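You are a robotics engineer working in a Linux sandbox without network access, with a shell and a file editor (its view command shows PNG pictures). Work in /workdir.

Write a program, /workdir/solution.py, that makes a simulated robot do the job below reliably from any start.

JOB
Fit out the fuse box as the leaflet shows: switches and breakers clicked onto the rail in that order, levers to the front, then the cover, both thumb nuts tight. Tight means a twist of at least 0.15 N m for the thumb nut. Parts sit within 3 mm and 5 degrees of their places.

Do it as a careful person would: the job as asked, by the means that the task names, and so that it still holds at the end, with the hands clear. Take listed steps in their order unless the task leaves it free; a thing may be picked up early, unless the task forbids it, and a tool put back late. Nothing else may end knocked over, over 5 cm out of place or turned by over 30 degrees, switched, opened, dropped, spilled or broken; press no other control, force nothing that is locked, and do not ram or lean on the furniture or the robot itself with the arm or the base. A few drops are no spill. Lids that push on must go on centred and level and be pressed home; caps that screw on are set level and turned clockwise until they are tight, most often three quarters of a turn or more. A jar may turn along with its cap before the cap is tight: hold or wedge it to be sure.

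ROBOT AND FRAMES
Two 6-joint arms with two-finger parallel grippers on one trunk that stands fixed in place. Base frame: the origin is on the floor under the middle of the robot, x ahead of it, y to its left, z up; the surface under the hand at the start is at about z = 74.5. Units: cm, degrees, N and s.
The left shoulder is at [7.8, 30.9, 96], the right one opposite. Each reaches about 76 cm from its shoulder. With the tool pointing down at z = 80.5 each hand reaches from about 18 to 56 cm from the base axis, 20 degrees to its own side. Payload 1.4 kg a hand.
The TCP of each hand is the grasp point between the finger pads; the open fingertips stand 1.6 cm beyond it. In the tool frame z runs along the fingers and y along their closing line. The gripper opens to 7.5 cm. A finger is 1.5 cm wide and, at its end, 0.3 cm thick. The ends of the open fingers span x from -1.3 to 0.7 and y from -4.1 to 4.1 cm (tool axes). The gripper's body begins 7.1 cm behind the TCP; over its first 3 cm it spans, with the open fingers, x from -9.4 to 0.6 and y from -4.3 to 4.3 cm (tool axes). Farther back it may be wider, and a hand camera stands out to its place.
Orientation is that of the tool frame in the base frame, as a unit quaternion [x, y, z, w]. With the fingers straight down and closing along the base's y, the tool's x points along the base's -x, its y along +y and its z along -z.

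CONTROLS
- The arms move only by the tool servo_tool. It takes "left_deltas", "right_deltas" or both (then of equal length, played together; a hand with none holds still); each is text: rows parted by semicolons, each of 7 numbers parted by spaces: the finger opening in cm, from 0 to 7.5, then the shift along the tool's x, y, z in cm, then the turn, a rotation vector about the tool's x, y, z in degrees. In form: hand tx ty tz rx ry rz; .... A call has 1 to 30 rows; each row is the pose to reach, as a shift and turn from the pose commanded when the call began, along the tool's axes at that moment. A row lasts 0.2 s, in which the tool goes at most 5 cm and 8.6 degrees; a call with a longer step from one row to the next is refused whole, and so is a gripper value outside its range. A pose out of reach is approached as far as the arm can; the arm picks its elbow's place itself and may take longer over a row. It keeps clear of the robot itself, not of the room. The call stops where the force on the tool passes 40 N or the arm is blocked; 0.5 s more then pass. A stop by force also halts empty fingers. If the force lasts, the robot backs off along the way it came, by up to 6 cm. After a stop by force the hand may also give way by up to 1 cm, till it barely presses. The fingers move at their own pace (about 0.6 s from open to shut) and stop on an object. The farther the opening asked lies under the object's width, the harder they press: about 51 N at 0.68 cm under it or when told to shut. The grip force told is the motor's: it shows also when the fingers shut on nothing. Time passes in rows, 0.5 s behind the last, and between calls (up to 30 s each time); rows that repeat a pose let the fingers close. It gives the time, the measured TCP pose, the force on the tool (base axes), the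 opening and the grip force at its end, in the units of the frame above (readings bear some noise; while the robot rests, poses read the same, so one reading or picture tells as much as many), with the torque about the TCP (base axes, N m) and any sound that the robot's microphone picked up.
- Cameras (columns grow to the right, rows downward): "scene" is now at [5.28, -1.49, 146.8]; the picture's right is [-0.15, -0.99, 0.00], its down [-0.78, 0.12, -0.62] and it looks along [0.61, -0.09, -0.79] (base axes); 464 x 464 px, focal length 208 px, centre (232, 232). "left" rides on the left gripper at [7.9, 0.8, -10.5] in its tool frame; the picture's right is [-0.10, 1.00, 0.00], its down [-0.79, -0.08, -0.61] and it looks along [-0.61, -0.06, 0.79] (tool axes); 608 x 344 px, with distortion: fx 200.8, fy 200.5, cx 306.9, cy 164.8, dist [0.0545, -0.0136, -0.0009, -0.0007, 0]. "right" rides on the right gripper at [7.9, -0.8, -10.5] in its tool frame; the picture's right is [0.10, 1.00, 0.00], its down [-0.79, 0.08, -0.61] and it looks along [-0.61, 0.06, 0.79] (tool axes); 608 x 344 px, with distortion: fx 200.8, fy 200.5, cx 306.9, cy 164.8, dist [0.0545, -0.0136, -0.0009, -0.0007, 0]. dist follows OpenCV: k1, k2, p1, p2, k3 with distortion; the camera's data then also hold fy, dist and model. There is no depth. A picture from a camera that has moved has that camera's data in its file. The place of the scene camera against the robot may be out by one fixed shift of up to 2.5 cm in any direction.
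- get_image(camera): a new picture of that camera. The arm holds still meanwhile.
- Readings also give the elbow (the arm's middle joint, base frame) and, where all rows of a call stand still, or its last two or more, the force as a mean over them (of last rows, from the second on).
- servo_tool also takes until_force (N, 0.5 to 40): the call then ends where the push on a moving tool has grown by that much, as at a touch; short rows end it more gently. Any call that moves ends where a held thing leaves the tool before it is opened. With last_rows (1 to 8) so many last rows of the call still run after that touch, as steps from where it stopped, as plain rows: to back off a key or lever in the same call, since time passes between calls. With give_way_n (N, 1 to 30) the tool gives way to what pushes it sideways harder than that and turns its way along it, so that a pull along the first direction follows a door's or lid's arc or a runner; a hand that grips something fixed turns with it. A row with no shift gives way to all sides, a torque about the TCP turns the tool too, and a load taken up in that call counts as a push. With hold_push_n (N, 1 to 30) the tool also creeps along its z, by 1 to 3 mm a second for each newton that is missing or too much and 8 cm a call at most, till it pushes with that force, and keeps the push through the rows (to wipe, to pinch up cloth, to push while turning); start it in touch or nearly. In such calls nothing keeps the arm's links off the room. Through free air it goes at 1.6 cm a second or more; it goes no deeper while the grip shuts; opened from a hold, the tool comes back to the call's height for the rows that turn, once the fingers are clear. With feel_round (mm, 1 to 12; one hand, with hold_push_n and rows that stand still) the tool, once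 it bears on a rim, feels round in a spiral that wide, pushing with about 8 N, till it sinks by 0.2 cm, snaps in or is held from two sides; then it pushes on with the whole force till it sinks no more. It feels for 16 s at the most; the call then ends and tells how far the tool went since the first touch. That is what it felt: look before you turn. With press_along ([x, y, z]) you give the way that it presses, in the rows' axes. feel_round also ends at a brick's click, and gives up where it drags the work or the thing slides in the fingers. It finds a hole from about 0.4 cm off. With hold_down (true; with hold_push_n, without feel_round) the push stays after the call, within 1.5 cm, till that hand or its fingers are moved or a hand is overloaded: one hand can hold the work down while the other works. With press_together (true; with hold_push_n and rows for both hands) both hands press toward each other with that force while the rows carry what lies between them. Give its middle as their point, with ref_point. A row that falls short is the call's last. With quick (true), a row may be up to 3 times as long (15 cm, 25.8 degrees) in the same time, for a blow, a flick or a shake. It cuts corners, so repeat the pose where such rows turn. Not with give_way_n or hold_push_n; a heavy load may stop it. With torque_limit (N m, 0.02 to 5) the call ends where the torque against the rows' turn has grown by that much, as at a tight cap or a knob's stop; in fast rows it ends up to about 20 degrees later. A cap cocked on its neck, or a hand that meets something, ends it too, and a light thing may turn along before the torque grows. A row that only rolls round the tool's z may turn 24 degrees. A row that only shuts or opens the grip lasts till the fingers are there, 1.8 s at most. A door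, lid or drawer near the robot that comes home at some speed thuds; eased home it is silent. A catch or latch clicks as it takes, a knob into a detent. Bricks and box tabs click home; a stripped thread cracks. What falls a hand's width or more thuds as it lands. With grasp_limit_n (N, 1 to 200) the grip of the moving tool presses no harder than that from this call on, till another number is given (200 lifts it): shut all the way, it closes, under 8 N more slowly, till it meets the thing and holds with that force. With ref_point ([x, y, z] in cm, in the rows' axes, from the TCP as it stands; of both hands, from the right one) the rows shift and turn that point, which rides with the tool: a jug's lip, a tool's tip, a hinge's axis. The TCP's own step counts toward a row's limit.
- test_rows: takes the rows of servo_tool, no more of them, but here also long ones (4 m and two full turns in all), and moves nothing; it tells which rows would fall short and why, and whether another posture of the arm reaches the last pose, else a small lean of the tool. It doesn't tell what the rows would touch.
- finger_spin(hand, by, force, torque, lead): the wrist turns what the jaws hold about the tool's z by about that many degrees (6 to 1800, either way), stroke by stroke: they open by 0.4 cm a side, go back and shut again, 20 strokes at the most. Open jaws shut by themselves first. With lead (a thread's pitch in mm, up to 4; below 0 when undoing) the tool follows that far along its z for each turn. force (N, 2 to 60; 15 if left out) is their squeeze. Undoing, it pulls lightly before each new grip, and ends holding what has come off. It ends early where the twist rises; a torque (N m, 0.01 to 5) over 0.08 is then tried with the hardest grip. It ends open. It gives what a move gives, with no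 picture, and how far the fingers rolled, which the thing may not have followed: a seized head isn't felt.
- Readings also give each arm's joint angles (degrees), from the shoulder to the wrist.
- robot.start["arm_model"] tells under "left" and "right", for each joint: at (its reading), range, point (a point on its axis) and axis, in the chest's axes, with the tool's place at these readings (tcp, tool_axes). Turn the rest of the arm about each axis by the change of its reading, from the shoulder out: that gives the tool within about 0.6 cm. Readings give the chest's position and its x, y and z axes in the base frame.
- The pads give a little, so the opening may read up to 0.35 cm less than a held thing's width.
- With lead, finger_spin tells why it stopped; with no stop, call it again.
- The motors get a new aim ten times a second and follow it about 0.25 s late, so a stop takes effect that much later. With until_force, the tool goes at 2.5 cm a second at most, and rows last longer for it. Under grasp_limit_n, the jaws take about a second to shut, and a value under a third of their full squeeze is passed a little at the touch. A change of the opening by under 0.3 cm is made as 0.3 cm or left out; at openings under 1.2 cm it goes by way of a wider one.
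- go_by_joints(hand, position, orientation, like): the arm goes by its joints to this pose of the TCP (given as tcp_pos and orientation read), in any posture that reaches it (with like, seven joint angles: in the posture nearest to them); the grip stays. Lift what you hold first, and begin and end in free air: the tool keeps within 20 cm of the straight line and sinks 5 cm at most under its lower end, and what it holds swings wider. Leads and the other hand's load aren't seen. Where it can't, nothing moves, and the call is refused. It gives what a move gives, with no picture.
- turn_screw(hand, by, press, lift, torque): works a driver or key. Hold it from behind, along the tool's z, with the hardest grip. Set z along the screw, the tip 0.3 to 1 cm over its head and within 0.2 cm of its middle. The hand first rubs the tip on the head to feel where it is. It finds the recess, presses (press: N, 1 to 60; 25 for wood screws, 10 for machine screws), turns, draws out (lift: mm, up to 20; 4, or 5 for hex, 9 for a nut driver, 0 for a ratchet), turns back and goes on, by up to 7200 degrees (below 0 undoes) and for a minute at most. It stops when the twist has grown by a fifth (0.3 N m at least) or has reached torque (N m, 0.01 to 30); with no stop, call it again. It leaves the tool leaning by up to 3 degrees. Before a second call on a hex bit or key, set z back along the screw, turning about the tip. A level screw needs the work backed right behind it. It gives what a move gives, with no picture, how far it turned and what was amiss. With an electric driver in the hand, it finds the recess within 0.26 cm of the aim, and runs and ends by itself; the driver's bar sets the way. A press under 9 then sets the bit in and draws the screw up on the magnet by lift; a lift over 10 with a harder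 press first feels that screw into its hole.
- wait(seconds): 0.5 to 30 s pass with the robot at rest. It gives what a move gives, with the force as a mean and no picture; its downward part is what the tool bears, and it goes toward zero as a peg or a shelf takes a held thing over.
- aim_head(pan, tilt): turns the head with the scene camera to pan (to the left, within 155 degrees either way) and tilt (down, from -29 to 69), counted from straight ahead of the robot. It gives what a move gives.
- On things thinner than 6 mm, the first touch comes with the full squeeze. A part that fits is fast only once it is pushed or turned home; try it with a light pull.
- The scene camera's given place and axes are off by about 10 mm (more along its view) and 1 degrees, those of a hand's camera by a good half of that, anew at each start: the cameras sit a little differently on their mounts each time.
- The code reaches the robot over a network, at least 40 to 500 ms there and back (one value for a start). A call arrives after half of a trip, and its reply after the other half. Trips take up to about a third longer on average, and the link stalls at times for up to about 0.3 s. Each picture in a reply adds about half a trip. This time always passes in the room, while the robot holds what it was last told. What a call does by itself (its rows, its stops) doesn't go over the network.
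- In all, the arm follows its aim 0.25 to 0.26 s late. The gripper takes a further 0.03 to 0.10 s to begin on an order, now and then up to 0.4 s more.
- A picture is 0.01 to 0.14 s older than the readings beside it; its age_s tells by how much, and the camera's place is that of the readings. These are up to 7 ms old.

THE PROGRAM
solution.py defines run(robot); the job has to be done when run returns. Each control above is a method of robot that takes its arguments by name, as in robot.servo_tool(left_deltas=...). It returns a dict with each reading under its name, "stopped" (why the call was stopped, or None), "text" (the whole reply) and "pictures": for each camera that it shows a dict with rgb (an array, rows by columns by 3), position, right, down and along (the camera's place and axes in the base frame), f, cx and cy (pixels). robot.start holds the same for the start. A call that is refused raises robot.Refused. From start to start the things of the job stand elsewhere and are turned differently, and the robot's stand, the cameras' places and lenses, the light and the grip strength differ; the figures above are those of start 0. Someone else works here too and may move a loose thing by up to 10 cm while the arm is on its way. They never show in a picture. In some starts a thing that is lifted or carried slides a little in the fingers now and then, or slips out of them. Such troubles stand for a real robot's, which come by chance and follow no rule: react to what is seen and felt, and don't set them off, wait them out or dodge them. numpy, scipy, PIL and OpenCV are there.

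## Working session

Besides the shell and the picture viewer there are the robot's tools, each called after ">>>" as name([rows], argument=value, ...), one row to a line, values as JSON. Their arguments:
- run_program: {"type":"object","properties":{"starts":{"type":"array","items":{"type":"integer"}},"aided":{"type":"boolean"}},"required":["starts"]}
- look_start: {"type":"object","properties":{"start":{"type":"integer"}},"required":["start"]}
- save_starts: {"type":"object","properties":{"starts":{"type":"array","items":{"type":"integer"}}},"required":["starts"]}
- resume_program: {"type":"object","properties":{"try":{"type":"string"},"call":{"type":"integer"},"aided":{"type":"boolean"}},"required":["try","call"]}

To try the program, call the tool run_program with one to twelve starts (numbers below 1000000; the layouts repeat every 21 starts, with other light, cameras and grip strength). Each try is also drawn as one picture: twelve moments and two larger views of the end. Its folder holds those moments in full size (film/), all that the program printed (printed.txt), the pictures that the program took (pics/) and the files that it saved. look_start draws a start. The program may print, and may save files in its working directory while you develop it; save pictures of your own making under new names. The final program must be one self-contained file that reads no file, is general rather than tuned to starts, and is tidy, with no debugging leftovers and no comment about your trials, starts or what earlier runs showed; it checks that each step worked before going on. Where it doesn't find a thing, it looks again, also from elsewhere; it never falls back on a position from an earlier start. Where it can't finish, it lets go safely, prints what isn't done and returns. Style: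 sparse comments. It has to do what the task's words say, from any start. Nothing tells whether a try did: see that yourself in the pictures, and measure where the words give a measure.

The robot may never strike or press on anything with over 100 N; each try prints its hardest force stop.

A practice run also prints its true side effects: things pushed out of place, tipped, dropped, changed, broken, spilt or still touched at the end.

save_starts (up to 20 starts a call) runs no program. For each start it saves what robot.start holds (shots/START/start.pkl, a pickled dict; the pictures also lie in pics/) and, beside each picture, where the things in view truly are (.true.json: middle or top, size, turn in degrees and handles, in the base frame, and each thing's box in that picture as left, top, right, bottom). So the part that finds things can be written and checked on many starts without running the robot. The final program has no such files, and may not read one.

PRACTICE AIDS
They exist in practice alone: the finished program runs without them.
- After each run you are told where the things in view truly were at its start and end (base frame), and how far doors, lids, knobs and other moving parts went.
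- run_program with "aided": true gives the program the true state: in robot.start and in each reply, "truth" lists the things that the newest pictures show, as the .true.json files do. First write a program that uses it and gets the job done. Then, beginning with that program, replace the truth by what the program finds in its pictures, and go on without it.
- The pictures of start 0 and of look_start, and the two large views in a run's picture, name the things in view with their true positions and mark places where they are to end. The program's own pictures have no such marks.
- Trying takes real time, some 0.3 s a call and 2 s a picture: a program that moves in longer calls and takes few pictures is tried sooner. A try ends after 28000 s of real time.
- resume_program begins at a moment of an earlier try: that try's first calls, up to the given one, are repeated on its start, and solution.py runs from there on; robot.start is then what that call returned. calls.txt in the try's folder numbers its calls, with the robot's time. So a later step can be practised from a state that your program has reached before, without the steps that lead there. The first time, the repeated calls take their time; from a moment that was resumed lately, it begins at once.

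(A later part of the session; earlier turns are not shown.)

View /workdir/v/a.png

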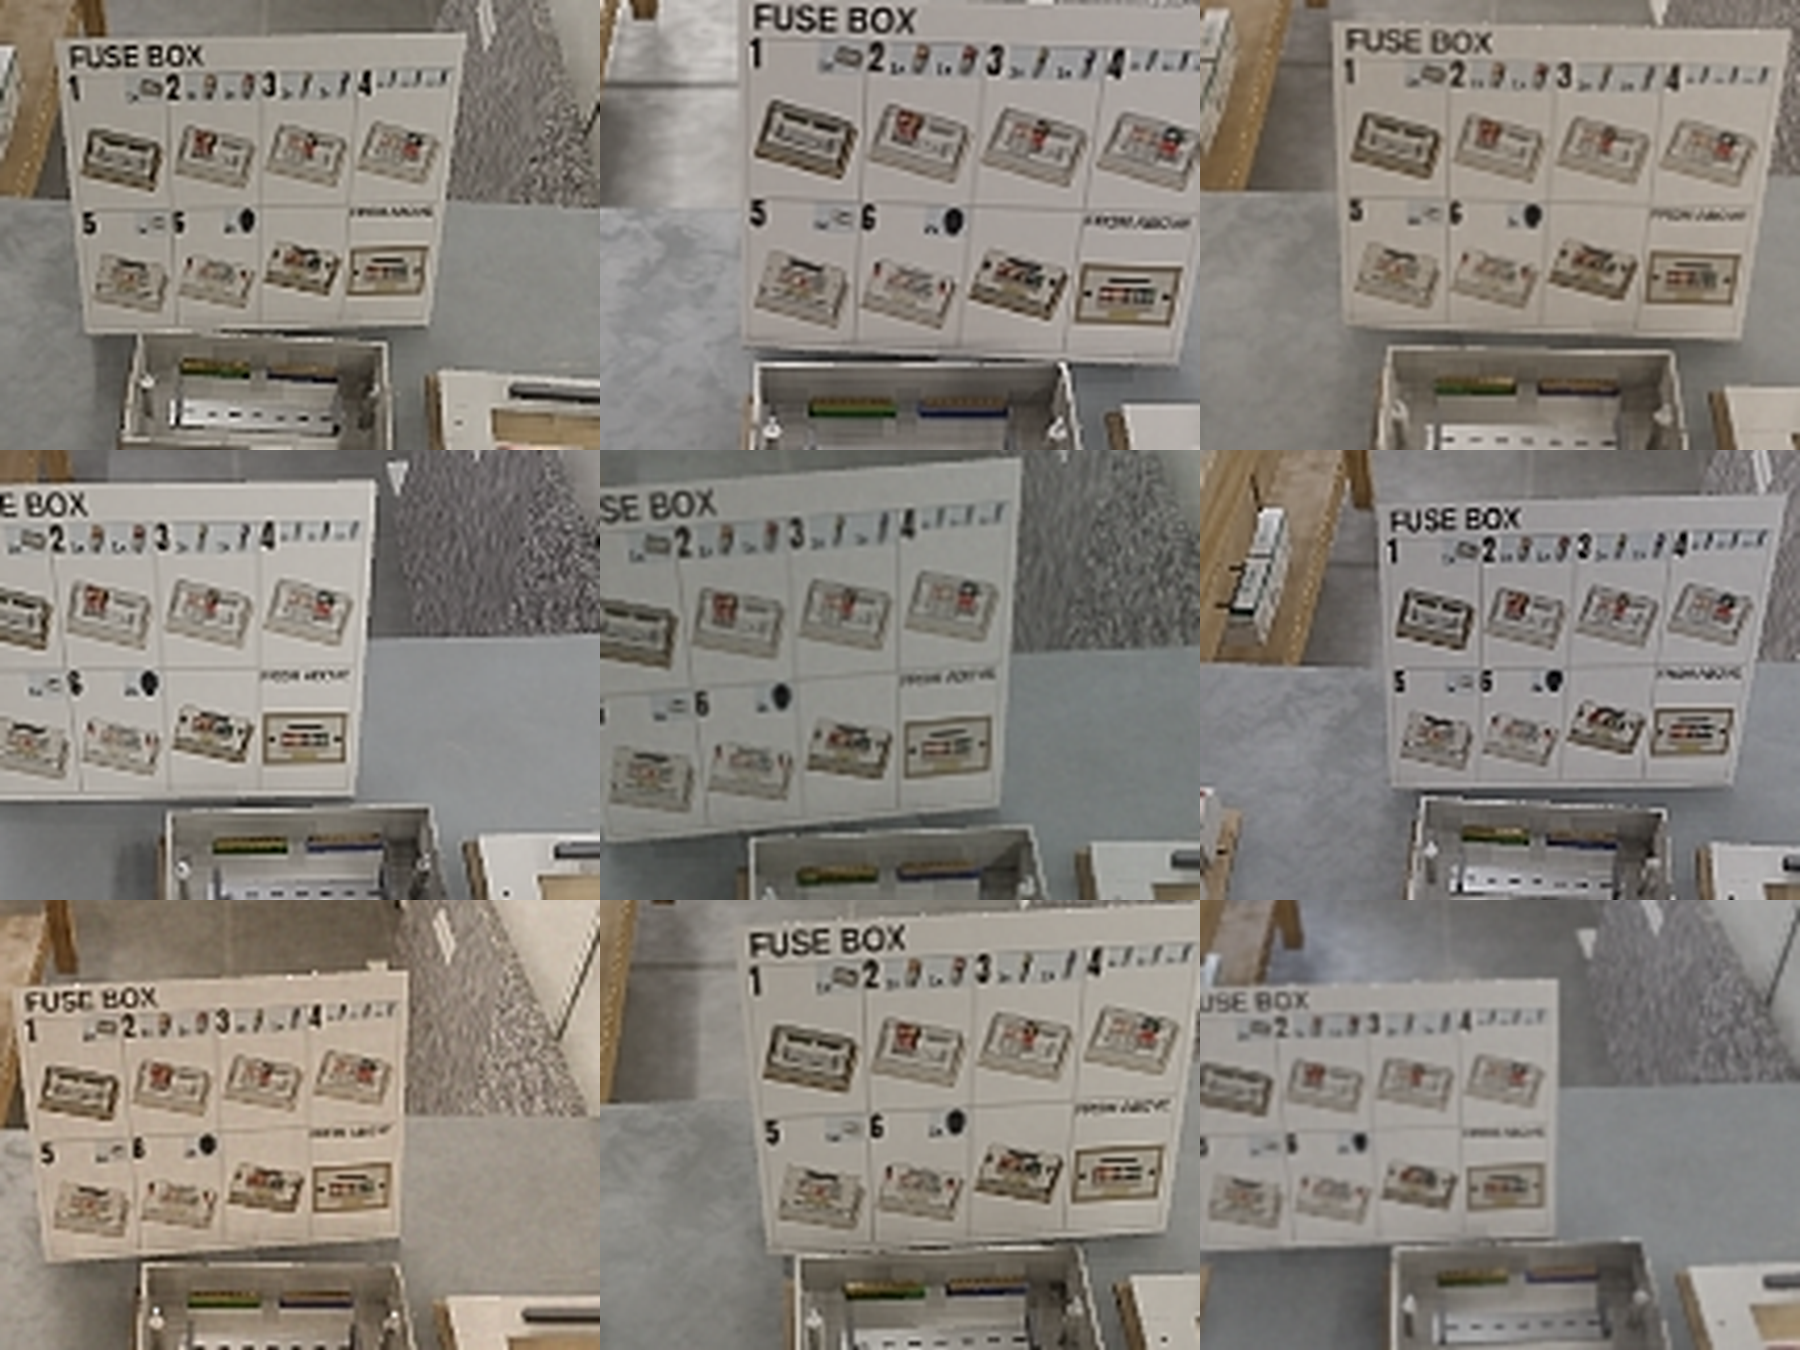

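>>> save_starts(starts=[20,21,22,23,24,25,29,32,35,39])

```text
shots/20: start.pkl, pics/000_scene.true.json, pics/000_right.true.json, pics/000_left.true.json
shots/21: start.pkl, pics/000_scene.true.json, pics/000_right.true.json, pics/000_left.true.json
shots/22: start.pkl, pics/000_scene.true.json, pics/000_right.true.json, pics/000_left.true.json
shots/23: start.pkl, pics/000_scene.true.json, pics/000_right.true.json, pics/000_left.true.json
shots/24: start.pkl, pics/000_scene.true.json, pics/000_right.true.json, pics/000_left.true.json
shots/25: start.pkl, pics/000_scene.true.json, pics/000_right.true.json, pics/000_left.true.json
shots/29: start.pkl, pics/000_scene.true.json, pics/000_right.true.json, pics/000_left.true.json
shots/32: start.pkl, pics/000_scene.true.json, pics/000_right.true.json, pics/000_left.true.json
shots/35: start.pkl, pics/000_scene.true.json, pics/000_right.true.json, pics/000_left.true.json
shots/39: start.pkl, pics/000_scene.true.json, pics/000_right.true.json, pics/000_left.true.json
```

```bash
cd /workdir; python3 - <<'E'
import json,pickle
for s in [20,0,21,1,22,2,23,3,24,4,25,8,29,11,32,14,35,18,39]:
    o=set()
    for c in ['scene','left','right']:
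        for t in json.load(open(f'shots/{s}/pics/000_{c}.true.json'))['things']:
            if 'nut' in t['name'] or t['name'] in('fuse box','breaker board','fuse box cover'): o.add((t['name'][-5:],tuple(t['centre']),t['yaw'],t['tilt']))
    d=pickle.load(open(f'shots/{s}/start.pkl','rb'))
    print(s,sorted(o),d['right_tcp_pos'])
E
cat > tools/kin.py <<'E'
import numpy as np
from scipy.spatial.transform import Rotation as Rot
def rot(v):
    v=np.asarray(v,float);a=np.linalg.norm(v)
    if a<1e-12: return np.eye(3)
    k=v/a;K=np.array([[0,-k[2],k[1]],[k[2],0,-k[0]],[-k[1],k[0],0]])
    return np.eye(3)+np.sin(a)*K+(1-np.cos(a))*K@K
class Kin:
    def __init__(s,start,side):
        m=start['arm_model'][side];I=[0,1,3,4,5,6]
        c=np.array(start['chest position'])
        s.at=np.array(m['at'])[I];s.rng=np.array(m['range'])[I];s.pt=np.array(m['point'])[I]+c
        s.ax=np.array(m['axis'])[I];s.ax/=np.linalg.norm(s.ax,axis=1)[:,None];s.tcp=np.array(m['tcp'])+c
        s.R=Rot.from_matrix(np.array(m['tool_axes']).T).as_matrix()
    def fk(s,q,full=False):
        R=np.eye(3);t=np.zeros(3);P=[];A=[]
        for i in range(6):
            P.append(R@s.pt[i]+t);A.append(R@s.ax[i])
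            r=rot(s.ax[i]*np.radians(q[i]-s.at[i]))
            t=R@(s.pt[i]-r@s.pt[i])+t;R=R@r
        p=R@s.tcp+t
        if full: return p,R@s.R,np.array(P),np.array(A)
        return p,R@s.R
    def ik(s,p,R,q0=None):
        q=np.array(s.at if q0 is None else q0,float)
        for it in range(100):
            pp,RR,P,A=s.fk(q,True)
            e=np.r_[p-pp,20*Rot.from_matrix(R@RR.T).as_rotvec()]
            if np.linalg.norm(e)<1e-3: break
            J=np.r_[np.cross(A,pp-P).T,20*A.T]
            dq=np.degrees(np.linalg.solve(J.T@J+0.5*np.eye(6),J.T@e))
            dq*=min(1,20/np.abs(dq).max())
            q=np.clip(q+dq,s.rng[:,0],s.rng[:,1])
        return q,np.linalg.norm(e)
DOWN=np.diag([-1.,1,-1])
def ori(yaw=0,pitch=0,roll=0):
    return rot([0,0,np.radians(yaw)])@rot([0,-np.radians(pitch),0])@rot([np.radians(roll),0,0])@DOWN
E
python3 - <<'E'
import sys;sys.path.insert(0,'/workdir/tools')
from kin import *
import pickle
np.set_printoptions(precision=1,suppress=True)
d=pickle.load(open('/workdir/shots/0/start.pkl','rb'))
L=Kin(d,'left');Rr=Kin(d,'right')
for nm,k,p in [('L',L,(60,52,81)),('L',L,(60,17,81)),('L',L,(40,35,81)),('L',L,(49,5,82)),('L',L,(49,-10,82)),('L',L,(54,-15,82)),('R',Rr,(54,6,82)),('R',Rr,(54,9,83)),('R',Rr,(54,-22,82)),('R',Rr,(49,-12,82)),('R',Rr,(60,-55,79)),('R',Rr,(60,-2.5,83)),('R',Rr,(30,0,81)),('R',Rr,(27,-40,76))]:
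    for yaw in (0,90,-90):
      for pit in range(0,70,5):
        q,e=k.ik(np.array(p,float),ori(0,pit)@rot([0,0,np.radians(yaw)]))
        if e<.05: print(nm,p,yaw,pit,q);break
E
```

```text
20 [('b nut', (43.0, -50.5, 76.8), -90.0, 0), ('b nut', (43.0, -40.5, 76.8), -90.0, 0), ('board', (53.8, 33.1, 75.3), -89.0, 0), ('cover', (53.5, -45.5, 77.5), -90.0, 0)] [26.5, -45.61, 101.78]
0 [('b nut', (43.0, -60.5, 76.8), -90.0, 0), ('b nut', (43.0, -50.5, 76.8), -90.0, 0), ('board', (53.6, 24.2, 75.3), -84.0, 0), ('cover', (53.5, -55.5, 77.5), -90.0, 0), ('e box', (54.0, -22.5, 78.8), -90.0, 0)] [33.0, -21.83, 99.98]
21 [('b nut', (43.0, -60.5, 76.8), -90.0, 0), ('b nut', (43.0, -50.5, 76.8), -90.0, 0), ('board', (53.6, 24.2, 75.3), -84.0, 0), ('cover', (53.5, -55.5, 77.5), -90.0, 0), ('e box', (54.0, -22.5, 78.8), -90.0, 0)] [31.38, -23.85, 97.12]
1 [('b nut', (35.0, -42.9, 75.6), 179.0, 75), ('b nut', (37.6, -30.5, 76.6), -171.0, 90), ('board', (46.0, 44.1, 75.3), -91.0, 0), ('cover', (49.3, -36.0, 77.5), -92.0, 0), ('e box', (49.0, -2.5, 78.8), -90.0, 0)] [26.58, -6.34, 101.63]
22 [('b nut', (35.0, -42.9, 75.6), 179.0, 75), ('b nut', (37.6, -30.5, 76.6), -171.0, 90), ('board', (46.0, 44.1, 75.3), -91.0, 0), ('cover', (49.3, -36.0, 77.5), -92.0, 0), ('e box', (49.0, -2.5, 78.8), -90.0, 0)] [27.08, -3.6, 97.02]
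2 [('b nut', (43.0, -41.5, 76.8), -90.0, 0), ('b nut', (43.6, -48.2, 76.6), 0.0, 90), ('board', (53.7, 34.3, 75.3), -94.0, 0), ('cover', (53.5, -46.5, 77.5), -90.0, 0), ('e box', (54.0, -12.5, 78.8), -90.0, 0)] [30.04, -14.62, 97.05]
23 [('b nut', (43.0, -41.5, 76.8), -90.0, 0), ('b nut', (43.6, -48.2, 76.6), 0.0, 90), ('board', (53.7, 34.3, 75.3), -94.0, 0), ('cover', (53.5, -46.5, 77.5), -90.0, 0), ('e box', (54.0, -12.5, 78.8), -90.0, 0)] [31.22, -11.62, 99.59]
3 [('b nut', (42.4, -41.2, 76.6), 80.0, 90), ('b nut', (44.2, -31.3, 76.8), -91.0, 0), ('board', (53.1, 44.3, 75.3), -90.0, 0), ('cover', (54.6, -36.5, 77.5), -91.0, 0)] [29.35, -41.48, 96.7]
24 [('b nut', (42.4, -41.2, 76.6), 80.0, 90), ('b nut', (44.2, -31.3, 76.8), -91.0, 0), ('board', (53.1, 44.3, 75.3), -90.0, 0), ('cover', (54.6, -36.5, 77.5), -91.0, 0)] [29.17, -41.35, 99.42]
4 [('b nut', (37.0, -48.3, 76.6), -134.0, 90), ('b nut', (38.0, -40.5, 76.8), -90.0, 0), ('board', (49.4, 34.0, 75.3), -90.0, 0), ('cover', (48.5, -45.5, 77.5), -90.0, 0), ('e box', (49.0, -12.5, 78.8), -90.0, 0)] [30.35, -13.62, 101.15]
25 [('b nut', (37.0, -48.3, 76.6), -134.0, 90), ('b nut', (38.0, -40.5, 76.8), -90.0, 0), ('board', (49.4, 34.0, 75.3), -90.0, 0), ('cover', (48.5, -45.5, 77.5), -90.0, 0), ('e box', (49.0, -12.5, 78.8), -90.0, 0)] [31.1, -11.87, 97.0]
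8 [('b nut', (27.4, -39.6, 75.7), 164.0, 90), ('b nut', (35.9, -31.0, 76.0), 133.0, 106), ('board', (47.9, 42.8, 75.3), -91.0, 0), ('cover', (48.5, -35.5, 77.5), -90.0, 0)] [29.21, -41.0, 96.71]
29 [('b nut', (27.4, -39.6, 75.7), 164.0, 90), ('b nut', (35.9, -31.0, 76.0), 133.0, 106), ('board', (47.9, 42.8, 75.3), -91.0, 0), ('cover', (48.5, -35.5, 77.5), -90.0, 0), ('e box', (49.0, -2.5, 78.8), -90.0, 0)] [26.89, -4.99, 100.76]
11 [('b nut', (43.6, -47.6, 76.6), -70.0, 90), ('b nut', (45.0, -40.7, 76.8), -94.0, 0), ('board', (51.4, 34.6, 75.3), -84.0, 0), ('cover', (55.2, -46.4, 77.5), -94.0, 0)] [26.62, -45.37, 100.41]
32 [('b nut', (43.6, -47.6, 76.6), -70.0, 90), ('b nut', (45.0, -40.7, 76.8), -94.0, 0), ('board', (51.4, 34.6, 75.3), -84.0, 0), ('cover', (55.2, -46.4, 77.5), -94.0, 0), ('e box', (54.0, -12.5, 78.8), -90.0, 0)] [31.44, -11.03, 97.06]
14 [('b nut', (42.9, -42.5, 76.6), -180.0, 90), ('b nut', (43.0, -35.5, 76.8), -90.0, 0), ('board', (53.5, 38.5, 75.3), -90.0, 0), ('cover', (53.5, -40.5, 77.5), -90.0, 0)] [28.09, -43.63, 101.23]
35 [('b nut', (42.9, -42.5, 76.6), -180.0, 90), ('b nut', (43.0, -35.5, 76.8), -90.0, 0), ('board', (53.5, 38.5, 75.3), -90.0, 0), ('cover', (53.5, -40.5, 77.5), -90.0, 0)] [27.98, -43.51, 96.69]
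18 [('b nut', (38.0, -56.9, 75.7), 52.0, 90), ('b nut', (43.0, -45.5, 76.8), -90.0, 0), ('board', (53.9, 29.5, 75.3), -87.0, 0), ('cover', (53.5, -50.5, 77.5), -90.0, 0), ('e box', (54.0, -17.5, 78.8), -90.0, 0)] [34.19, -19.62, 97.01]
39 [('b nut', (38.0, -56.9, 75.7), 52.0, 90), ('b nut', (43.0, -45.5, 76.8), -90.0, 0), ('board', (53.9, 29.5, 75.3), -87.0, 0), ('cover', (53.5, -50.5, 77.5), -90.0, 0)] [25.14, -47.39, 100.29]
L (60, 52, 81) 0 25 [-23.4  74.4  25.6  56.8  80.4 -21.4]
L (60, 52, 81) 90 10 [ -19.    77.9   18.7   73.9   86.8 -108.8]
L (60, 52, 81) -90 20 [-28.7  76.   24.7  61.5  80.6  62.8]
L (60, 17, 81) 0 20 [13.9 67.3 38.8 54.4 94.7 13.1]
L (60, 17, 81) 90 10 [ 18.8  76.4  21.7  72.4  93.2 -71.5]
L (60, 17, 81) -90 5 [ 9.3 74.6 24.7 75.7 90.8 99.2]
L (40, 35, 81) 0 0 [-7.5 34.5 99.6 46.  90.  -7.5]
L (40, 35, 81) 90 0 [ -1.   25.8 113.6  40.5  90.  -91. ]
L (40, 35, 81) -90 0 [-15.5  28.1 110.   41.9  90.   74.5]
L (49, 5, 82) 0 5 [28.5 68.1 34.5 73.  92.4 28.4]
L (49, 5, 82) 90 0 [ 34.4  70.5  30.5  79.   90.  -55.6]
L (49, 5, 82) -90 0 [ 25.6  53.1  64.   62.9  90.  115.6]
L (49, -10, 82) 0 30 [ 46.1  79.4  13.9  65.  111.1  42. ]
L (49, -10, 82) 90 35 [ 53.   74.9  29.8  52.4 117.3 -42.6]
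L (54, -15, 82) 0 55 [ 50.6  79.8  24.   34.  129.3  35. ]
L (54, -15, 82) -90 65 [ 50.9  63.3  75.3 -12.1 134.7 117.5]
R (54, 6, 82) 0 35 [ 40.6  69.2  36.1  46.7 111.9  35.1]
R (54, 6, 82) 90 55 [ 42.6  49.8  94.5 -10.7 123.7 117.8]
R (54, 6, 82) -90 35 [ 46.4  73.9  32.2  48.2 114.6 -49.3]
R (54, 9, 83) 0 40 [ 43.8  73.8  26.5  48.5 116.4  36.3]
R (54, 9, 83) 90 60 [ 45.9  52.7  90.3 -13.3 128.4 117.3]
R (54, 9, 83) -90 45 [ 50.2  74.4  34.2  38.8 122.9 -49.7]
R (54, -22, 82) 0 5 [ 8.9 64.  42.7 68.4 90.8  8.9]
R (54, -22, 82) 90 0 [ 4.3 54.4 61.5 64.1 90.  94.3]
R (54, -22, 82) -90 0 [ 14.5  58.9  53.   68.1  90.  -75.5]
R (49, -12, 82) 0 0 [20.8 63.1 45.  71.9 90.  20.8]
R (49, -12, 82) 90 0 [ 17.6  46.7  75.8  57.6  90.  107.6]
R (49, -12, 82) -90 0 [ 27.5  55.5  59.5  65.   90.  -62.5]
R (60, -55, 79) 0 30 [-26.8  70.8  38.5  43.3  77.  -23.6]
R (60, -55, 79) 90 25 [-32.   75.1  32.9  50.5  77.   60.4]
R (60, -55, 79) -90 15 [ -22.5   70.6   38.8   56.6   84.3 -111.8]
R (60, -2.5, 83) 0 35 [ 29.8  67.1  38.5  43.2 106.6  25.1]
R (60, -2.5, 83) 90 20 [ 25.6  65.6  41.   55.3  98.5 114.2]
R (60, -2.5, 83) -90 30 [ 34.9  73.7  28.4  52.5 106.6 -58.8]
R (30, 0, 81) 0 0 [46.6 39.5 91.  49.5 90.  46.6]
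R (30, 0, 81) -90 0 [ 55.1  40.8  88.7  50.5  90.  -34.9]
R (27, -40, 76) 0 0 [-21.5  22.9 134.3  22.8  90.  -21.5]
R (27, -40, 76) 90 0 [-34.4  20.1 138.9  20.9  90.   55.6]
R (27, -40, 76) -90 0 [ -14.9   14.4  147.9   17.7   90.  -104.9]
```

```bash
cd /workdir; mkdir -p exp; cat > exp/lib0.py <<'E'
import pickle
np.set_printoptions(precision=2,suppress=True,linewidth=200)
LOG=[]
class Arm:
    def __init__(s,robot,side):
        s.r=robot;s.side=side;s.last=robot.start
        s.p,s.R=s.meas();s.g=robot.start[side+'_grip_width']
        if 'arm_model' in robot.start: s.kin=Kin(robot.start,side)
    def meas(s):
        return np.array(s.last[s.side+'_tcp_pos']),Rot.from_quat(s.last[s.side+'_orientation']).as_matrix()
    def rows(s,poses,tag='',**kw):
        txt=[]
        for p,R,g in poses:
            d=s.R.T@(p-s.p);rv=np.degrees(Rot.from_matrix(s.R.T@R).as_rotvec())
            txt.append(' '.join('%.4f'%x for x in [g,*d,*rv]))
        r=s.r.servo_tool(**{s.side+'_deltas':'; '.join(txt)},**kw)
        s.last=r;s.p,s.R,s.g=poses[-1]
        mp,mR=s.meas()
        LOG.append(dict(tag=tag,side=s.side,cmd=(s.p,s.R,s.g),kw=kw,r=r))
        print(len(LOG),tag,s.side[0],'t=%.1f'%r['clock'],'cmd',s.p,'err',mp-s.p,np.degrees(Rot.from_matrix(mR@s.R.T).as_rotvec()),'F',r[s.side+'_force'],'T',r[s.side+'_wrist_torque'],'g',r[s.side+'_grip_width'],r[s.side+'_grasp_force'],r['stopped'],r.get('sound',''),list(r.get('pictures',{})))
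        return r
    def go(s,p,R=None,g=None,v=3.,w=7.,hold=0,tag='',**kw):
        p=np.array(p,float);R=s.R if R is None else R;g=s.g if g is None else g
        rv=Rot.from_matrix(R@s.R.T).as_rotvec()
        n=int(max(1,np.ceil(np.linalg.norm(p-s.p)/v),np.ceil(np.degrees(np.linalg.norm(rv))/w)))
        P=[(s.p+(p-s.p)*k/n,rot(rv*k/n)@s.R,g) for k in range(1,n+1)]
        P+=[P[-1]]*hold
        while P:
            r=s.rows(P[:30],tag,**kw);P=P[30:]
            if r['stopped']: break
        return r
    def pic(s,tag='',cam=None):
        r=s.r.get_image(camera=cam or s.side)
        LOG.append(dict(tag=tag,side=cam or s.side,r=r));print(len(LOG),'pic',tag)
        return r
    def view(s,cam,yaw,pitch,roll=0,tag='',spin=0):
        R=ori(yaw,pitch,roll)@rot([0,0,np.radians(spin)]);p=np.array(cam)-R@np.array([7.9,.8 if s.side=='left' else -.8,-10.5])
        s.go(p,R,tag=tag);return s.pic(tag)
def run(robot):
    try: main(robot)
    finally: pickle.dump(dict(start=robot.start,log=LOG),open('log.pkl','wb'))
E
python3 - <<'E'
import pickle,numpy as np
from PIL import Image
d=pickle.load(open('/workdir/shots/15/start.pkl','rb'))['pictures']['scene']
Image.fromarray(d['rgb']).resize((1392,1392),Image.LANCZOS).save('/workdir/v/a.png')
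E
```

```text
(no output)
```

View /workdir/v/a.png

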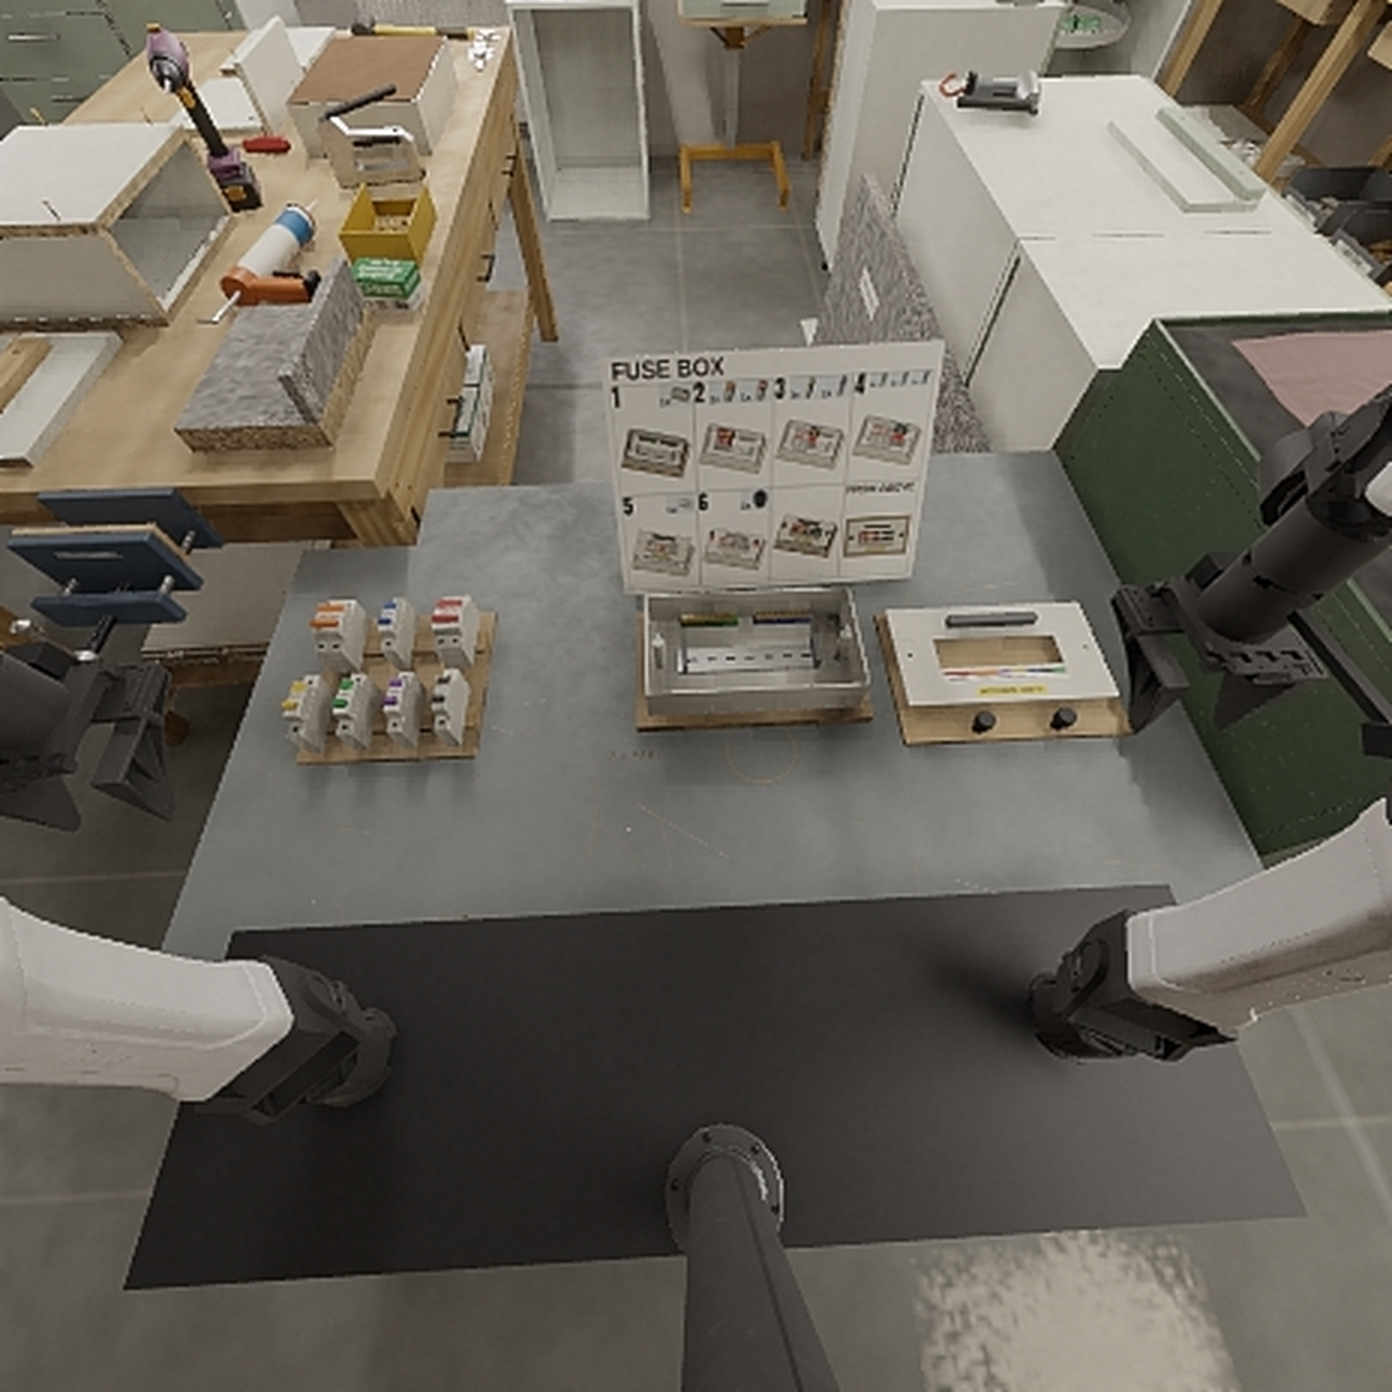

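```bash
cd /workdir; python3 - <<'E'
import pickle,numpy as np
np.set_printoptions(precision=1,suppress=True)
d=pickle.load(open('/workdir/shots/15/start.pkl','rb'))['pictures']['scene']
def hit(u,v,z):
    r=d['along']+d['right']*(u/3-232)/d['f']+d['down']*(v/3-232)/d['f']
    return d['position']+r*(z-d['position'][2])/r[2]
print(hit(626,594,74.5),hit(912,578,74.5))
for z in (95,100,105): print(hit(603,358,z),hit(944,341,z))
print('plate',hit(232,932,89),hit(1170,885,89))
print('box',hit(638,730,74.5),hit(872,720,74.5))
print('table',hit(303,549,74.5),hit(163,945,74.5),hit(1055,452,74.5),hit(1262,868,74.5))
E
cat > exp/e1.py <<'E'
def main(robot):
    L=Arm(robot,'left');R=Arm(robot,'right')
    print(robot.start.keys())
    r=R.go([32,-35,97],ori(),tag='a');print(r['text']);print(r.keys())
    r=R.view([30,-40,95],0,0,tag='cover');print(r['text']);print(r.keys())
    R.view([32,-36,92],0,10,tag='nut')
    R.view([25,-35,84],0,45,tag='nut side')
    R.view([30,-38,95],0,20,tag='cover2')
    R.view([42,-40,93],0,20,tag='cover3')
    R.view([40,-30,102],0,20,tag='cover4')
    R.view([38,-8,102],0,20,tag='box')
    R.view([43,-14,96],0,25,tag='box r')
    R.view([43,-2,96],0,30,tag='box l')
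    R.view([48,-8,100],0,70,tag='leaf')
    R.view([56,-18,94],0,65,tag='leaf2')
    R.view([56,-18,101],0,80,tag='leaf3')
    R.view([56,-8,101],0,80,tag='leaf4')
    R.view([54,0,101],10,80,tag='leaf5')
    R.view([54,0,93],10,70,tag='leaf6')
    R.view([35,-20,102],0,20,tag='back')
    L.view([30,38,102],0,10,tag='brk')
    L.view([38,38,98],0,20,tag='brk2')
    L.view([48,38,97],0,25,tag='brk3')
    L.view([28,38,95],0,35,tag='brk4')
    L.view([30,20,98],0,20,tag='brk5')
    L.view([40,14,92],70,20,tag='brk side')
    L.view([40,14,87],70,30,tag='brk side')
    L.pic(cam='scene')
E
cat tools/kin.py exp/lib0.py exp/e1.py > solution.py
```

```text
[64.4  6.9 74.5] [ 65.2 -37.1  74.5]
[91.2  8.3 95. ] [ 92.9 -42.1  95. ]
[ 82.6   7.5 100. ] [ 84.1 -37.9 100. ]
[ 74.    6.6 105. ] [ 75.4 -33.8 105. ]
plate [15.4 39.9 89. ] [ 15.  -44.6  89. ]
box [41.1  5.2 74.5] [ 41.  -25.9  74.5]
table [76.4 58.3 74.5] [17.4 57.4 74.5] [ 93.1 -69.5  74.5] [ 19.1 -67.5  74.5]
```

```bash
cd /workdir; cat > exp/e1.py <<'E'
def main(robot):
    L=Arm(robot,'left');R=Arm(robot,'right')
    print(robot.start.keys())
    r=R.go([32,-35,97],ori(),tag='a');print(r['text']);print(r.keys())
    r=R.view([30,-40,95],0,0,tag='cover');print(r['text']);print(r.keys())
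    R.view([32,-36,92],0,10,tag='nut')
    R.view([30,-35.5,86],0,40,tag='nut side')
    R.view([30,-38,95],0,20,tag='cover2')
    R.view([42,-40,93],0,20,tag='cover3')
    R.view([40,-30,102],0,20,tag='cover4')
    R.view([38,-8,102],0,20,tag='box')
    R.view([43,-14,96],0,25,tag='box r')
    R.view([43,-2,96],0,35,tag='box l')
    R.view([48,-15,100],0,45,tag='leaf')
    R.view([54,-30,89.5],0,40,tag='leaf2')
    R.view([54,-20,89.5],0,40,tag='leaf2')
    R.view([60,-30,102],0,50,tag='leaf3')
    R.view([60,-20,102],0,50,tag='leaf4')
    R.view([60,-10,102],10,55,tag='leaf5')
    R.view([53,-8,92],10,45,tag='leaf6')
    R.view([35,-20,102],0,20,tag='back')
    L.view([30,38,102],0,10,tag='brk')
    L.view([38,38,98],0,20,tag='brk2')
    L.view([48,38,97],0,25,tag='brk3')
    L.view([28,38,95],0,35,tag='brk4')
    L.view([30,20,98],0,20,tag='brk5')
    L.view([40,14,96],70,20,tag='brk side')
    L.view([40,12,88],70,25,tag='brk side')
    L.pic(cam='scene')
E
cat tools/kin.py exp/lib0.py exp/e1.py > solution.py
```

```text
(no output)
```

>>> run_program(starts=[15], aided=true)

```text
start 15: the program ran to its end; ended at 53 s after 50 calls; force stops 0; side effects: none; picture: runs/004_start15/film.png
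truly, at the start (base frame, cm): fuse box cover middle [48.5, -40.5, 77.5], turned -90.0 degrees; red main switch middle [54.3, 31.0, 79.3], turned -90.0 degrees; orange safety switch middle [54.3, 46.0, 79.3], turned -90.0 degrees; purple breaker middle [42.7, 35.5, 79.3], turned -90.0 degrees; yellow breaker middle [42.7, 47.0, 79.3], turned -90.0 degrees; blue breaker middle [54.3, 38.5, 79.3], turned -90.0 degrees; black breaker middle [42.7, 30.0, 79.3], turned -90.0 degrees; green breaker middle [42.7, 41.3, 79.3], turned -90.0 degrees; thumb nut middle [38.0, -35.5, 76.8], turned -90.0 degrees; thumb nut middle [38.0, -45.5, 76.8], turned -90.0 degrees; cover board middle [46.5, -40.5, 75.5], turned -90.0 degrees; breaker board middle [48.5, 38.5, 75.3], turned -90.0 degrees
truly, at the end (base frame, cm): fuse box cover middle [48.5, -40.5, 77.5], turned -90.0 degrees; red main switch middle [54.3, 31.0, 79.3], turned -90.0 degrees; orange safety switch middle [54.3, 46.0, 79.3], turned -90.0 degrees; purple breaker middle [42.7, 35.5, 79.3], turned -90.0 degrees; yellow breaker middle [42.7, 47.0, 79.3], turned -90.0 degrees; blue breaker middle [54.3, 38.5, 79.3], turned -90.0 degrees; black breaker middle [42.7, 30.0, 79.3], turned -90.0 degrees; green breaker middle [42.7, 41.3, 79.3], turned -90.0 degrees; thumb nut middle [38.0, -35.5, 76.8], turned -90.0 degrees; thumb nut middle [38.0, -45.5, 76.8], turned -90.0 degrees; breaker board middle [48.5, 38.5, 75.3], turned -90.0 degrees; fuse box middle [45.5, -8.6, 78.8], turned -95.0 degrees; cover board middle [46.5, -40.5, 75.5], turned -90.0 degrees; fuse box leaflet middle [72.2, -11.4, 87.8], turned -88.0 degrees
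truly, parts that move: vice handle turns from 0 (shut) to 4900 (open) degrees: 0 at the start, 0 to 0 on the way, 0 at the end; vice jaw slides from -2 (shut) to 55 (open) mm: -2 at the start, -2 to -2 on the way, -2 at the end
, -0.04] g 7.49 0.2 None  []
21 pic leaf
22 leaf2 r t=23.8 cmd [ 66.8  -29.2   86.53] err [0.04 0.08 0.21] [-0.07 -0.71 -0.15] F [-0.6, 0.0, -0.3] T [0.01, 0.02, -0.01] g 7.49 0.1 None  []
23 pic leaf2
24 leaf2 r t=25.6 cmd [ 66.8  -19.2   86.53] err [ 0.27 -0.5   0.53] [-0.21 -0.86 -0.44] F [-4.0, -2.0, 0.8] T [0.03, -0.08, 0.02] g 7.49 0.0 None  []
25 pic leaf2
26 leaf3 r t=27.4 cmd [ 73.12 -29.2  101.3 ] err [-2.95  4.85 -6.53] [ 0.15  3.69 -0.06] F [-1.2, -0.4, -0.1] T [-0.01, -0.01, -0.04] g 7.49 0.0 None  []
27 pic leaf3
28 leaf4 r t=29.1 cmd [ 73.12 -19.2  101.3 ] err [ -5.21  -4.01 -12.39] [-0.92 12.66  0.08] F [-3.2, -1.3, -0.3] T [0.01, -0.02, 0.01] g 7.49 0.0 stopped in row 2 (right hand): the arm was blocked; the commanded pose is now the measured one  []
29 pic leaf4
30 leaf5 r t=31.7 cmd [ 72.79  -6.93 102.45] err [ -8.41  -5.12 -20.36] [-4.2  23.66 -0.01] F [-2.8, -1.2, 0.3] T [0.02, -0.02, 0.01] g 7.49 0.1 stopped in row 5 (right hand): the arm was blocked; the commanded pose is now the measured one  []
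31 pic leaf5
32 leaf6 r t=33.7 cmd [65.67 -4.95 90.16] err [-10.22  -7.03 -16.17] [-3.33 19.88 -3.07] F [5.3, -1.6, 3.8] T [0.37, 0.3, -0.13] g 7.49 0.2 None  []
33 pic leaf6
34 back r t=36.6 cmd [ 46.01 -19.2   94.84] err [-9.25 -5.15 -8.59] [-4.79 25.03 -0.14] F [-0.2, -0.8, 0.0] T [0.03, 0.03, -0.02] g 7.49 0.0 None  []
35 pic back
36 brk l t=39.0 cmd [39.6  37.2  93.03] err [-0.11  0.02  0.03] [-0.01  0.13  0.11] F [-1.0, -0.1, -0.6] T [-0.01, 0.04, 0.03] g 7.49 0.1 None  []
37 pic brk
38 brk2 l t=40.9 cmd [49.01 37.2  90.84] err [-0.11  0.03  0.04] [0.23 0.08 0.04] F [0.4, 0.6, -0.7] T [0.01, 0.02, 0.02] g 7.49 0.0 None  []
39 pic brk2
40 brk3 l t=42.9 cmd [59.6  37.2  90.82] err [ 0.12  0.31 -0.05] [ 0.22 -0.29  0.05] F [3.1, 0.1, 0.3] T [-0.03, 0.02, -0.04] g 7.49 0.1 None  []
41 pic brk3
42 brk4 l t=45.3 cmd [40.49 37.2  90.93] err [-0.02 -0.15 -0.07] [-0.29  0.56  0.15] F [1.4, 0.3, -0.1] T [-0.01, 0.03, 0.04] g 7.49 0.1 None  []
43 pic brk4
44 brk5 l t=47.8 cmd [41.01 19.2  90.84] err [-0.05  0.08 -0.07] [-0.23 -0.17 -0.04] F [0.1, 1.1, -1.8] T [-0.02, 0.03, -0.01] g 7.49 0.1 None  []
45 pic brk5
46 brk side l t=51.1 cmd [44.52 24.08 88.84] err [ 0.07 -0.23  0.05] [ 0.1  -0.   -0.26] F [-1.7, 0.9, -0.6] T [-0.06, 0.0, -0.04] g 7.49 0.2 None  []
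47 pic brk side
48 brk side l t=52.7 cmd [44.72 22.62 81.82] err [ 0.09 -0.05  0.18] [-0.42 -0.25 -0.  ] F [0.3, 0.2, -0.2] T [-0.01, 0.04, 0.03] g 7.49 0.1 None  []
49 pic brk side
50 pic
```

```bash
cd /workdir; ls runs/004_start15 runs/004_start15/pics | head -80; head -c 7000 runs/004_start15/printed.txt; head -5 runs/004_start15/calls.txt
```

```text
runs/004_start15:
calls.txt
film
film.png
log.pkl
pics
printed.txt
solution.py

runs/004_start15/pics:
000_left.json
000_left.png
000_right.json
000_right.png
000_scene.json
000_scene.png
003_right.json
003_right.png
005_right.json
005_right.png
008_right.json
008_right.png
010_right.json
010_right.png
012_right.json
012_right.png
015_right.json
015_right.png
017_right.json
017_right.png
019_right.json
019_right.png
022_right.json
022_right.png
024_right.json
024_right.png
026_right.json
026_right.png
029_right.json
029_right.png
031_right.json
031_right.png
033_right.json
033_right.png
036_right.json
036_right.png
038_right.json
038_right.png
040_right.json
040_right.png
043_left.json
043_left.png
045_left.json
045_left.png
048_left.json
048_left.png
050_left.json
050_left.png
052_left.json
052_left.png
055_left.json
055_left.png
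057_left.json
057_left.png
058_scene.json
058_scene.png
dict_keys(['stopped', 'text', 'clock', 'left_tcp_pos', 'left_orientation', 'left_force', 'left_wrist_torque', 'left_grip_width', 'left_grasp_force', 'left_joint angles', 'left_elbow', 'right_tcp_pos', 'right_orientation', 'right_force', 'right_wrist_torque', 'right_grip_width', 'right_grasp_force', 'right_joint angles', 'right_elbow', 'chest position', 'chest axes', 'head pan, tilt', 'truth', 'pictures', 'arm_model'])
1 a r t=1.4 cmd [ 32. -35.  97.] err [ 0.05 -0.03 -0.06] [-0.23 -0.11  0.11] F [-0.9, -0.4, -0.2] T [0.01, -0.04, 0.0] g 7.49 0.1 None  []
clock: 1.4
left_tcp_pos: [23.69, 49.12, 97.09]
left_orientation: [0.0, 1.0, 0.004, -0.002]
left_force: [0.2, -0.3, 0.0]
left_wrist_torque: [0.0, 0.02, -0.01]
left_grip_width: 7.49
left_grasp_force: 0.1
left_joint angles: [-40.6, 4.2, 0.0, 102.4, 73.2, 90.5, -40.6]
left_elbow: [9.01, 32.61, 122.3]
right_tcp_pos: [32.05, -35.03, 96.94]
right_orientation: [-0.001, 1.0, -0.002, 0.001]
right_force: [-0.9, -0.4, -0.2]
right_wrist_torque: [0.01, -0.04, 0.0]
right_grip_width: 7.49
right_grasp_force: 0.1
right_joint angles: [-9.3, 7.8, 0.0, 98.6, 73.5, 90.2, -9.4]
right_elbow: [11.49, -30.89, 122.21]
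right joints allow a turn about the tool's z of: [130.0, -110.0]
chest position: [0.01, -0.01, 95.98]
chest axes: [[1.0, 0.0, 0.0], [0.0, 1.0, 0.0], [0.0, 0.0, 1.0]]
head pan, tilt: [-3.1, 59.5]
dict_keys(['stopped', 'text', 'clock', 'left_tcp_pos', 'left_orientation', 'left_force', 'left_wrist_torque', 'left_grip_width', 'left_grasp_force', 'left_joint angles', 'left_elbow', 'right_tcp_pos', 'right_orientation', 'right_force', 'right_wrist_torque', 'right_grip_width', 'right_grasp_force', 'right_joint angles', 'right_elbow', "right joints allow a turn about the tool's z of", 'chest position', 'chest axes', 'head pan, tilt', 'truth', 'pictures'])
2 cover r t=3.2 cmd [ 37.9 -39.2  84.5] err [-0.05  0.19  0.01] [-0.23  0.11  0.11] F [-0.5, 1.3, 0.7] T [-0.03, 0.0, -0.01] g 7.49 0.0 None  []
3 pic cover
taken
dict_keys(['stopped', 'text', 'taken', 'truth', 'pictures'])
4 nut r t=4.6 cmd [ 41.6  -35.2   83.03] err [-0.04 -0.23 -0.28] [ 0.02  0.24 -0.23] F [3.1, -0.3, -0.1] T [0.0, 0.03, -0.02] g 7.49 0.0 None  []
5 pic nut
6 nut side r t=6.6 cmd [ 42.8  -34.7   83.03] err [ 0.02 -0.02 -0.14] [-0.33  0.38  0.24] F [0.8, 0.2, 0.1] T [0.0, 0.03, 0.0] g 7.49 0.0 None  []
7 pic nut side
8 cover2 r t=8.3 cmd [ 41.01 -37.2   87.84] err [-0.01  0.    0.01] [ 0.23 -0.15  0.04] F [-1.3, 1.0, 0.3] T [0.02, -0.04, 0.01] g 7.49 0.0 None  []
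9 pic cover2
10 cover3 r t=10.3 cmd [ 53.01 -39.2   85.84] err [-0.14 -0.06 -0.03] [ 0.21 -0.51  0.15] F [-3.0, -0.1, 0.4] T [0.03, -0.01, 0.0] g 7.49 0.1 None  []
11 pic cover3
12 cover4 r t=12.4 cmd [ 51.01 -29.2   94.84] err [ 0.05 -0.04 -0.4 ] [0.23 0.3  0.04] F [-2.0, 0.1, -0.3] T [0.04, 0.03, -0.02] g 7.49 0.0 None  []
13 pic cover4
14 box r t=15.0 cmd [49.01 -7.2  94.84] err [-0.11 -0.07  0.2 ] [ 0.41 -0.39  0.31] F [-1.5, -0.9, -1.0] T [0.03, -0.06, 0.04] g 7.49 0.1 None  []
15 pic box
16 box r r t=17.0 cmd [ 54.6  -13.2   89.82] err [0.1  0.18 0.28] [-0.09 -0.41 -0.14] F [-2.8, -0.4, 1.0] T [0.0, -0.05, -0.01] g 7.49 0.1 None  []
17 pic box r
18 box l r t=19.1 cmd [55.49 -1.2  91.93] err [0.12 0.22 0.26] [ 0.33 -0.38  0.1 ] F [2.4, 1.6, 0.4] T [0.0, 0.05, 0.0] g 7.49 0.1 None  []
19 pic box l
20 leaf r t=21.3 cmd [ 61.01 -14.2   98.16] err [-0.05  0.11 -0.37] [-0.38  0.44 -0.28] F [-1.5, -0.5, 0.2] T [-0.02, -0.02, -0.04] g 7.49 0.2 None  []
21 pic leaf
22 leaf2 r t=23.8 cmd [ 66.8  -29.2   86.53] err [0.04 0.08 0.21] [-0.07 -0.71 -0.15] F [-0.6, 0.0, -0.3] T [0.01, 0.02, -0.01] g 7.49 0.1 None  []
23 pic leaf2
24 leaf2 r t=25.6 cmd [ 66.8  -19.2   86.53] err [ 0.27 -0.5   0.53] [-0.21 -0.86 -0.44] F [-4.0, -2.0, 0.8] T [0.03, -0.08, 0.02] g 7.49 0.0 None  []
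25 pic leaf2
26 leaf3 r t=27.4 cmd [ 73.12 -29.2  101.3 ] err [-2.95  4.85 -6.53] [ 0.15  3.69 -0.06] F [-1.2, -0.4, -0.1] T [-0.01, -0.01, -0.04] g 7.49 0.0 None  []
27 pic leaf3
28 leaf4 r t=29.1 cmd [ 73.12 -19.2  101.3 ] err [ -5.21  -4.01 -12.39] [-0.92 12.66  0.08] F [-3.2, -1.3, -0.3] T [0.01, -0.02, 0.01] g 7.49 0.0 stopped in row 2 (right hand): the arm was blocked; the commanded pose is now the measured one  []
29 pic leaf4
30 leaf5 r t=31.7 cmd [ 72.79  -6.93 102.45] err [ -8.41  -5.12 -20.36] [-4.2  23.66 -0.01] F [-2.8, -1.2, 0.3] T [0.02, -0.02, 0.01] g 7.49 0.1 stopped in row 5 (right hand): the arm was blocked; the commanded pose is now the measured one  []
31 pic leaf5
32 leaf6 r t=33.7 cmd [65.67 -4.95 90.16] err [-10.22  -7.03 -16.17] [-3.33 19.88 -3.07] F [5.3, -1.6, 3.8] T [0.37, 0.3, -0.13] g 7.49 0.2 None  []
33 pic leaf6
34 back r t=36.6 cmd [ 46.01 -19.2   94.84] err [-9.25 -5.15 -8.59] [-4.79 25.03 -0.14] F [-0.2, -0.8, 0.0] T [0.03, 0.03, -0.02] g 7.49 0.0 None  []
35 pic back
36 brk l t=39.0 cmd [39.6  37.2  93.03] err [-0.11  0.02  0.03] [-0.01  0.13  0.11] F [-1.0, -0.1, -0.6] T [-0.01, 0.04, 0.03] g 7.49 0.1 None  []
37 pic brk
38 brk2 l t=40.9 cmd [49.01 37.2  90.84] err [-0.11  0.03  0.04] [0.23 0.08 0.04] F [0.4, 0.6, -0.7] T [0.01, 0.02, 0.02] g 7.49 0.0 None  []
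39 pic brk2
40 brk3 l t=42.9 cmd [59.6  37.2  90.82] err [ 0.12  0.31 -0.05] [ 0.22 -0.29  0.05] F [3.1, 0.1, 0.3] T [-0.03, 0.02, -0.04] g 7.49 0.1 None  []
41 pic brk3
42 brk4 l t=45.3 cmd [40.49 37.2  90.93] err [-0.02 -0.15 -0.07] [-0.29  0.56  0.15] F [1.4, 0.3, -0.1] T [-0.01, 0.03, 0.04] g 7.49 0.1 None  []
43 pic brk4
44 brk5 l t=47.8 cmd [41.01 19.2  90.84] err [-0.05  0.08 -0.07] [-0.23 -0.17 -0.04] F [0.1, 1.1, -1.8] T [-0.02, 0.03, -0.01] g 7.49 0.1 None  []
45 pic brk5
46 brk side l t=51.1 cmd [44.52 24.08 88.84] err [ 0.07 -0.23  0.05] [ 0.1  -0.   -0.26] F [-1.7, 0.9, -0.6] T [-0.06, 0.0, -0.04] g 7.49 0.2 None  []
47 pic brk side
48 brk side l t=52.7 cmd [44.72 22.62 81.82] err [ 0.09 -0.05  0.18] [-0.42 -0.25 -0.  ] F [0.3, 0.2, -0.2] T [-0.01, 0.04, 0.03] g 7.49 0.1 None  []
49 pic brk side
50 pic 
1 1.4 s servo_tool
2 3.2 s servo_tool
3 3.4 s get_image
4 4.6 s servo_tool
5 4.8 s get_image
```

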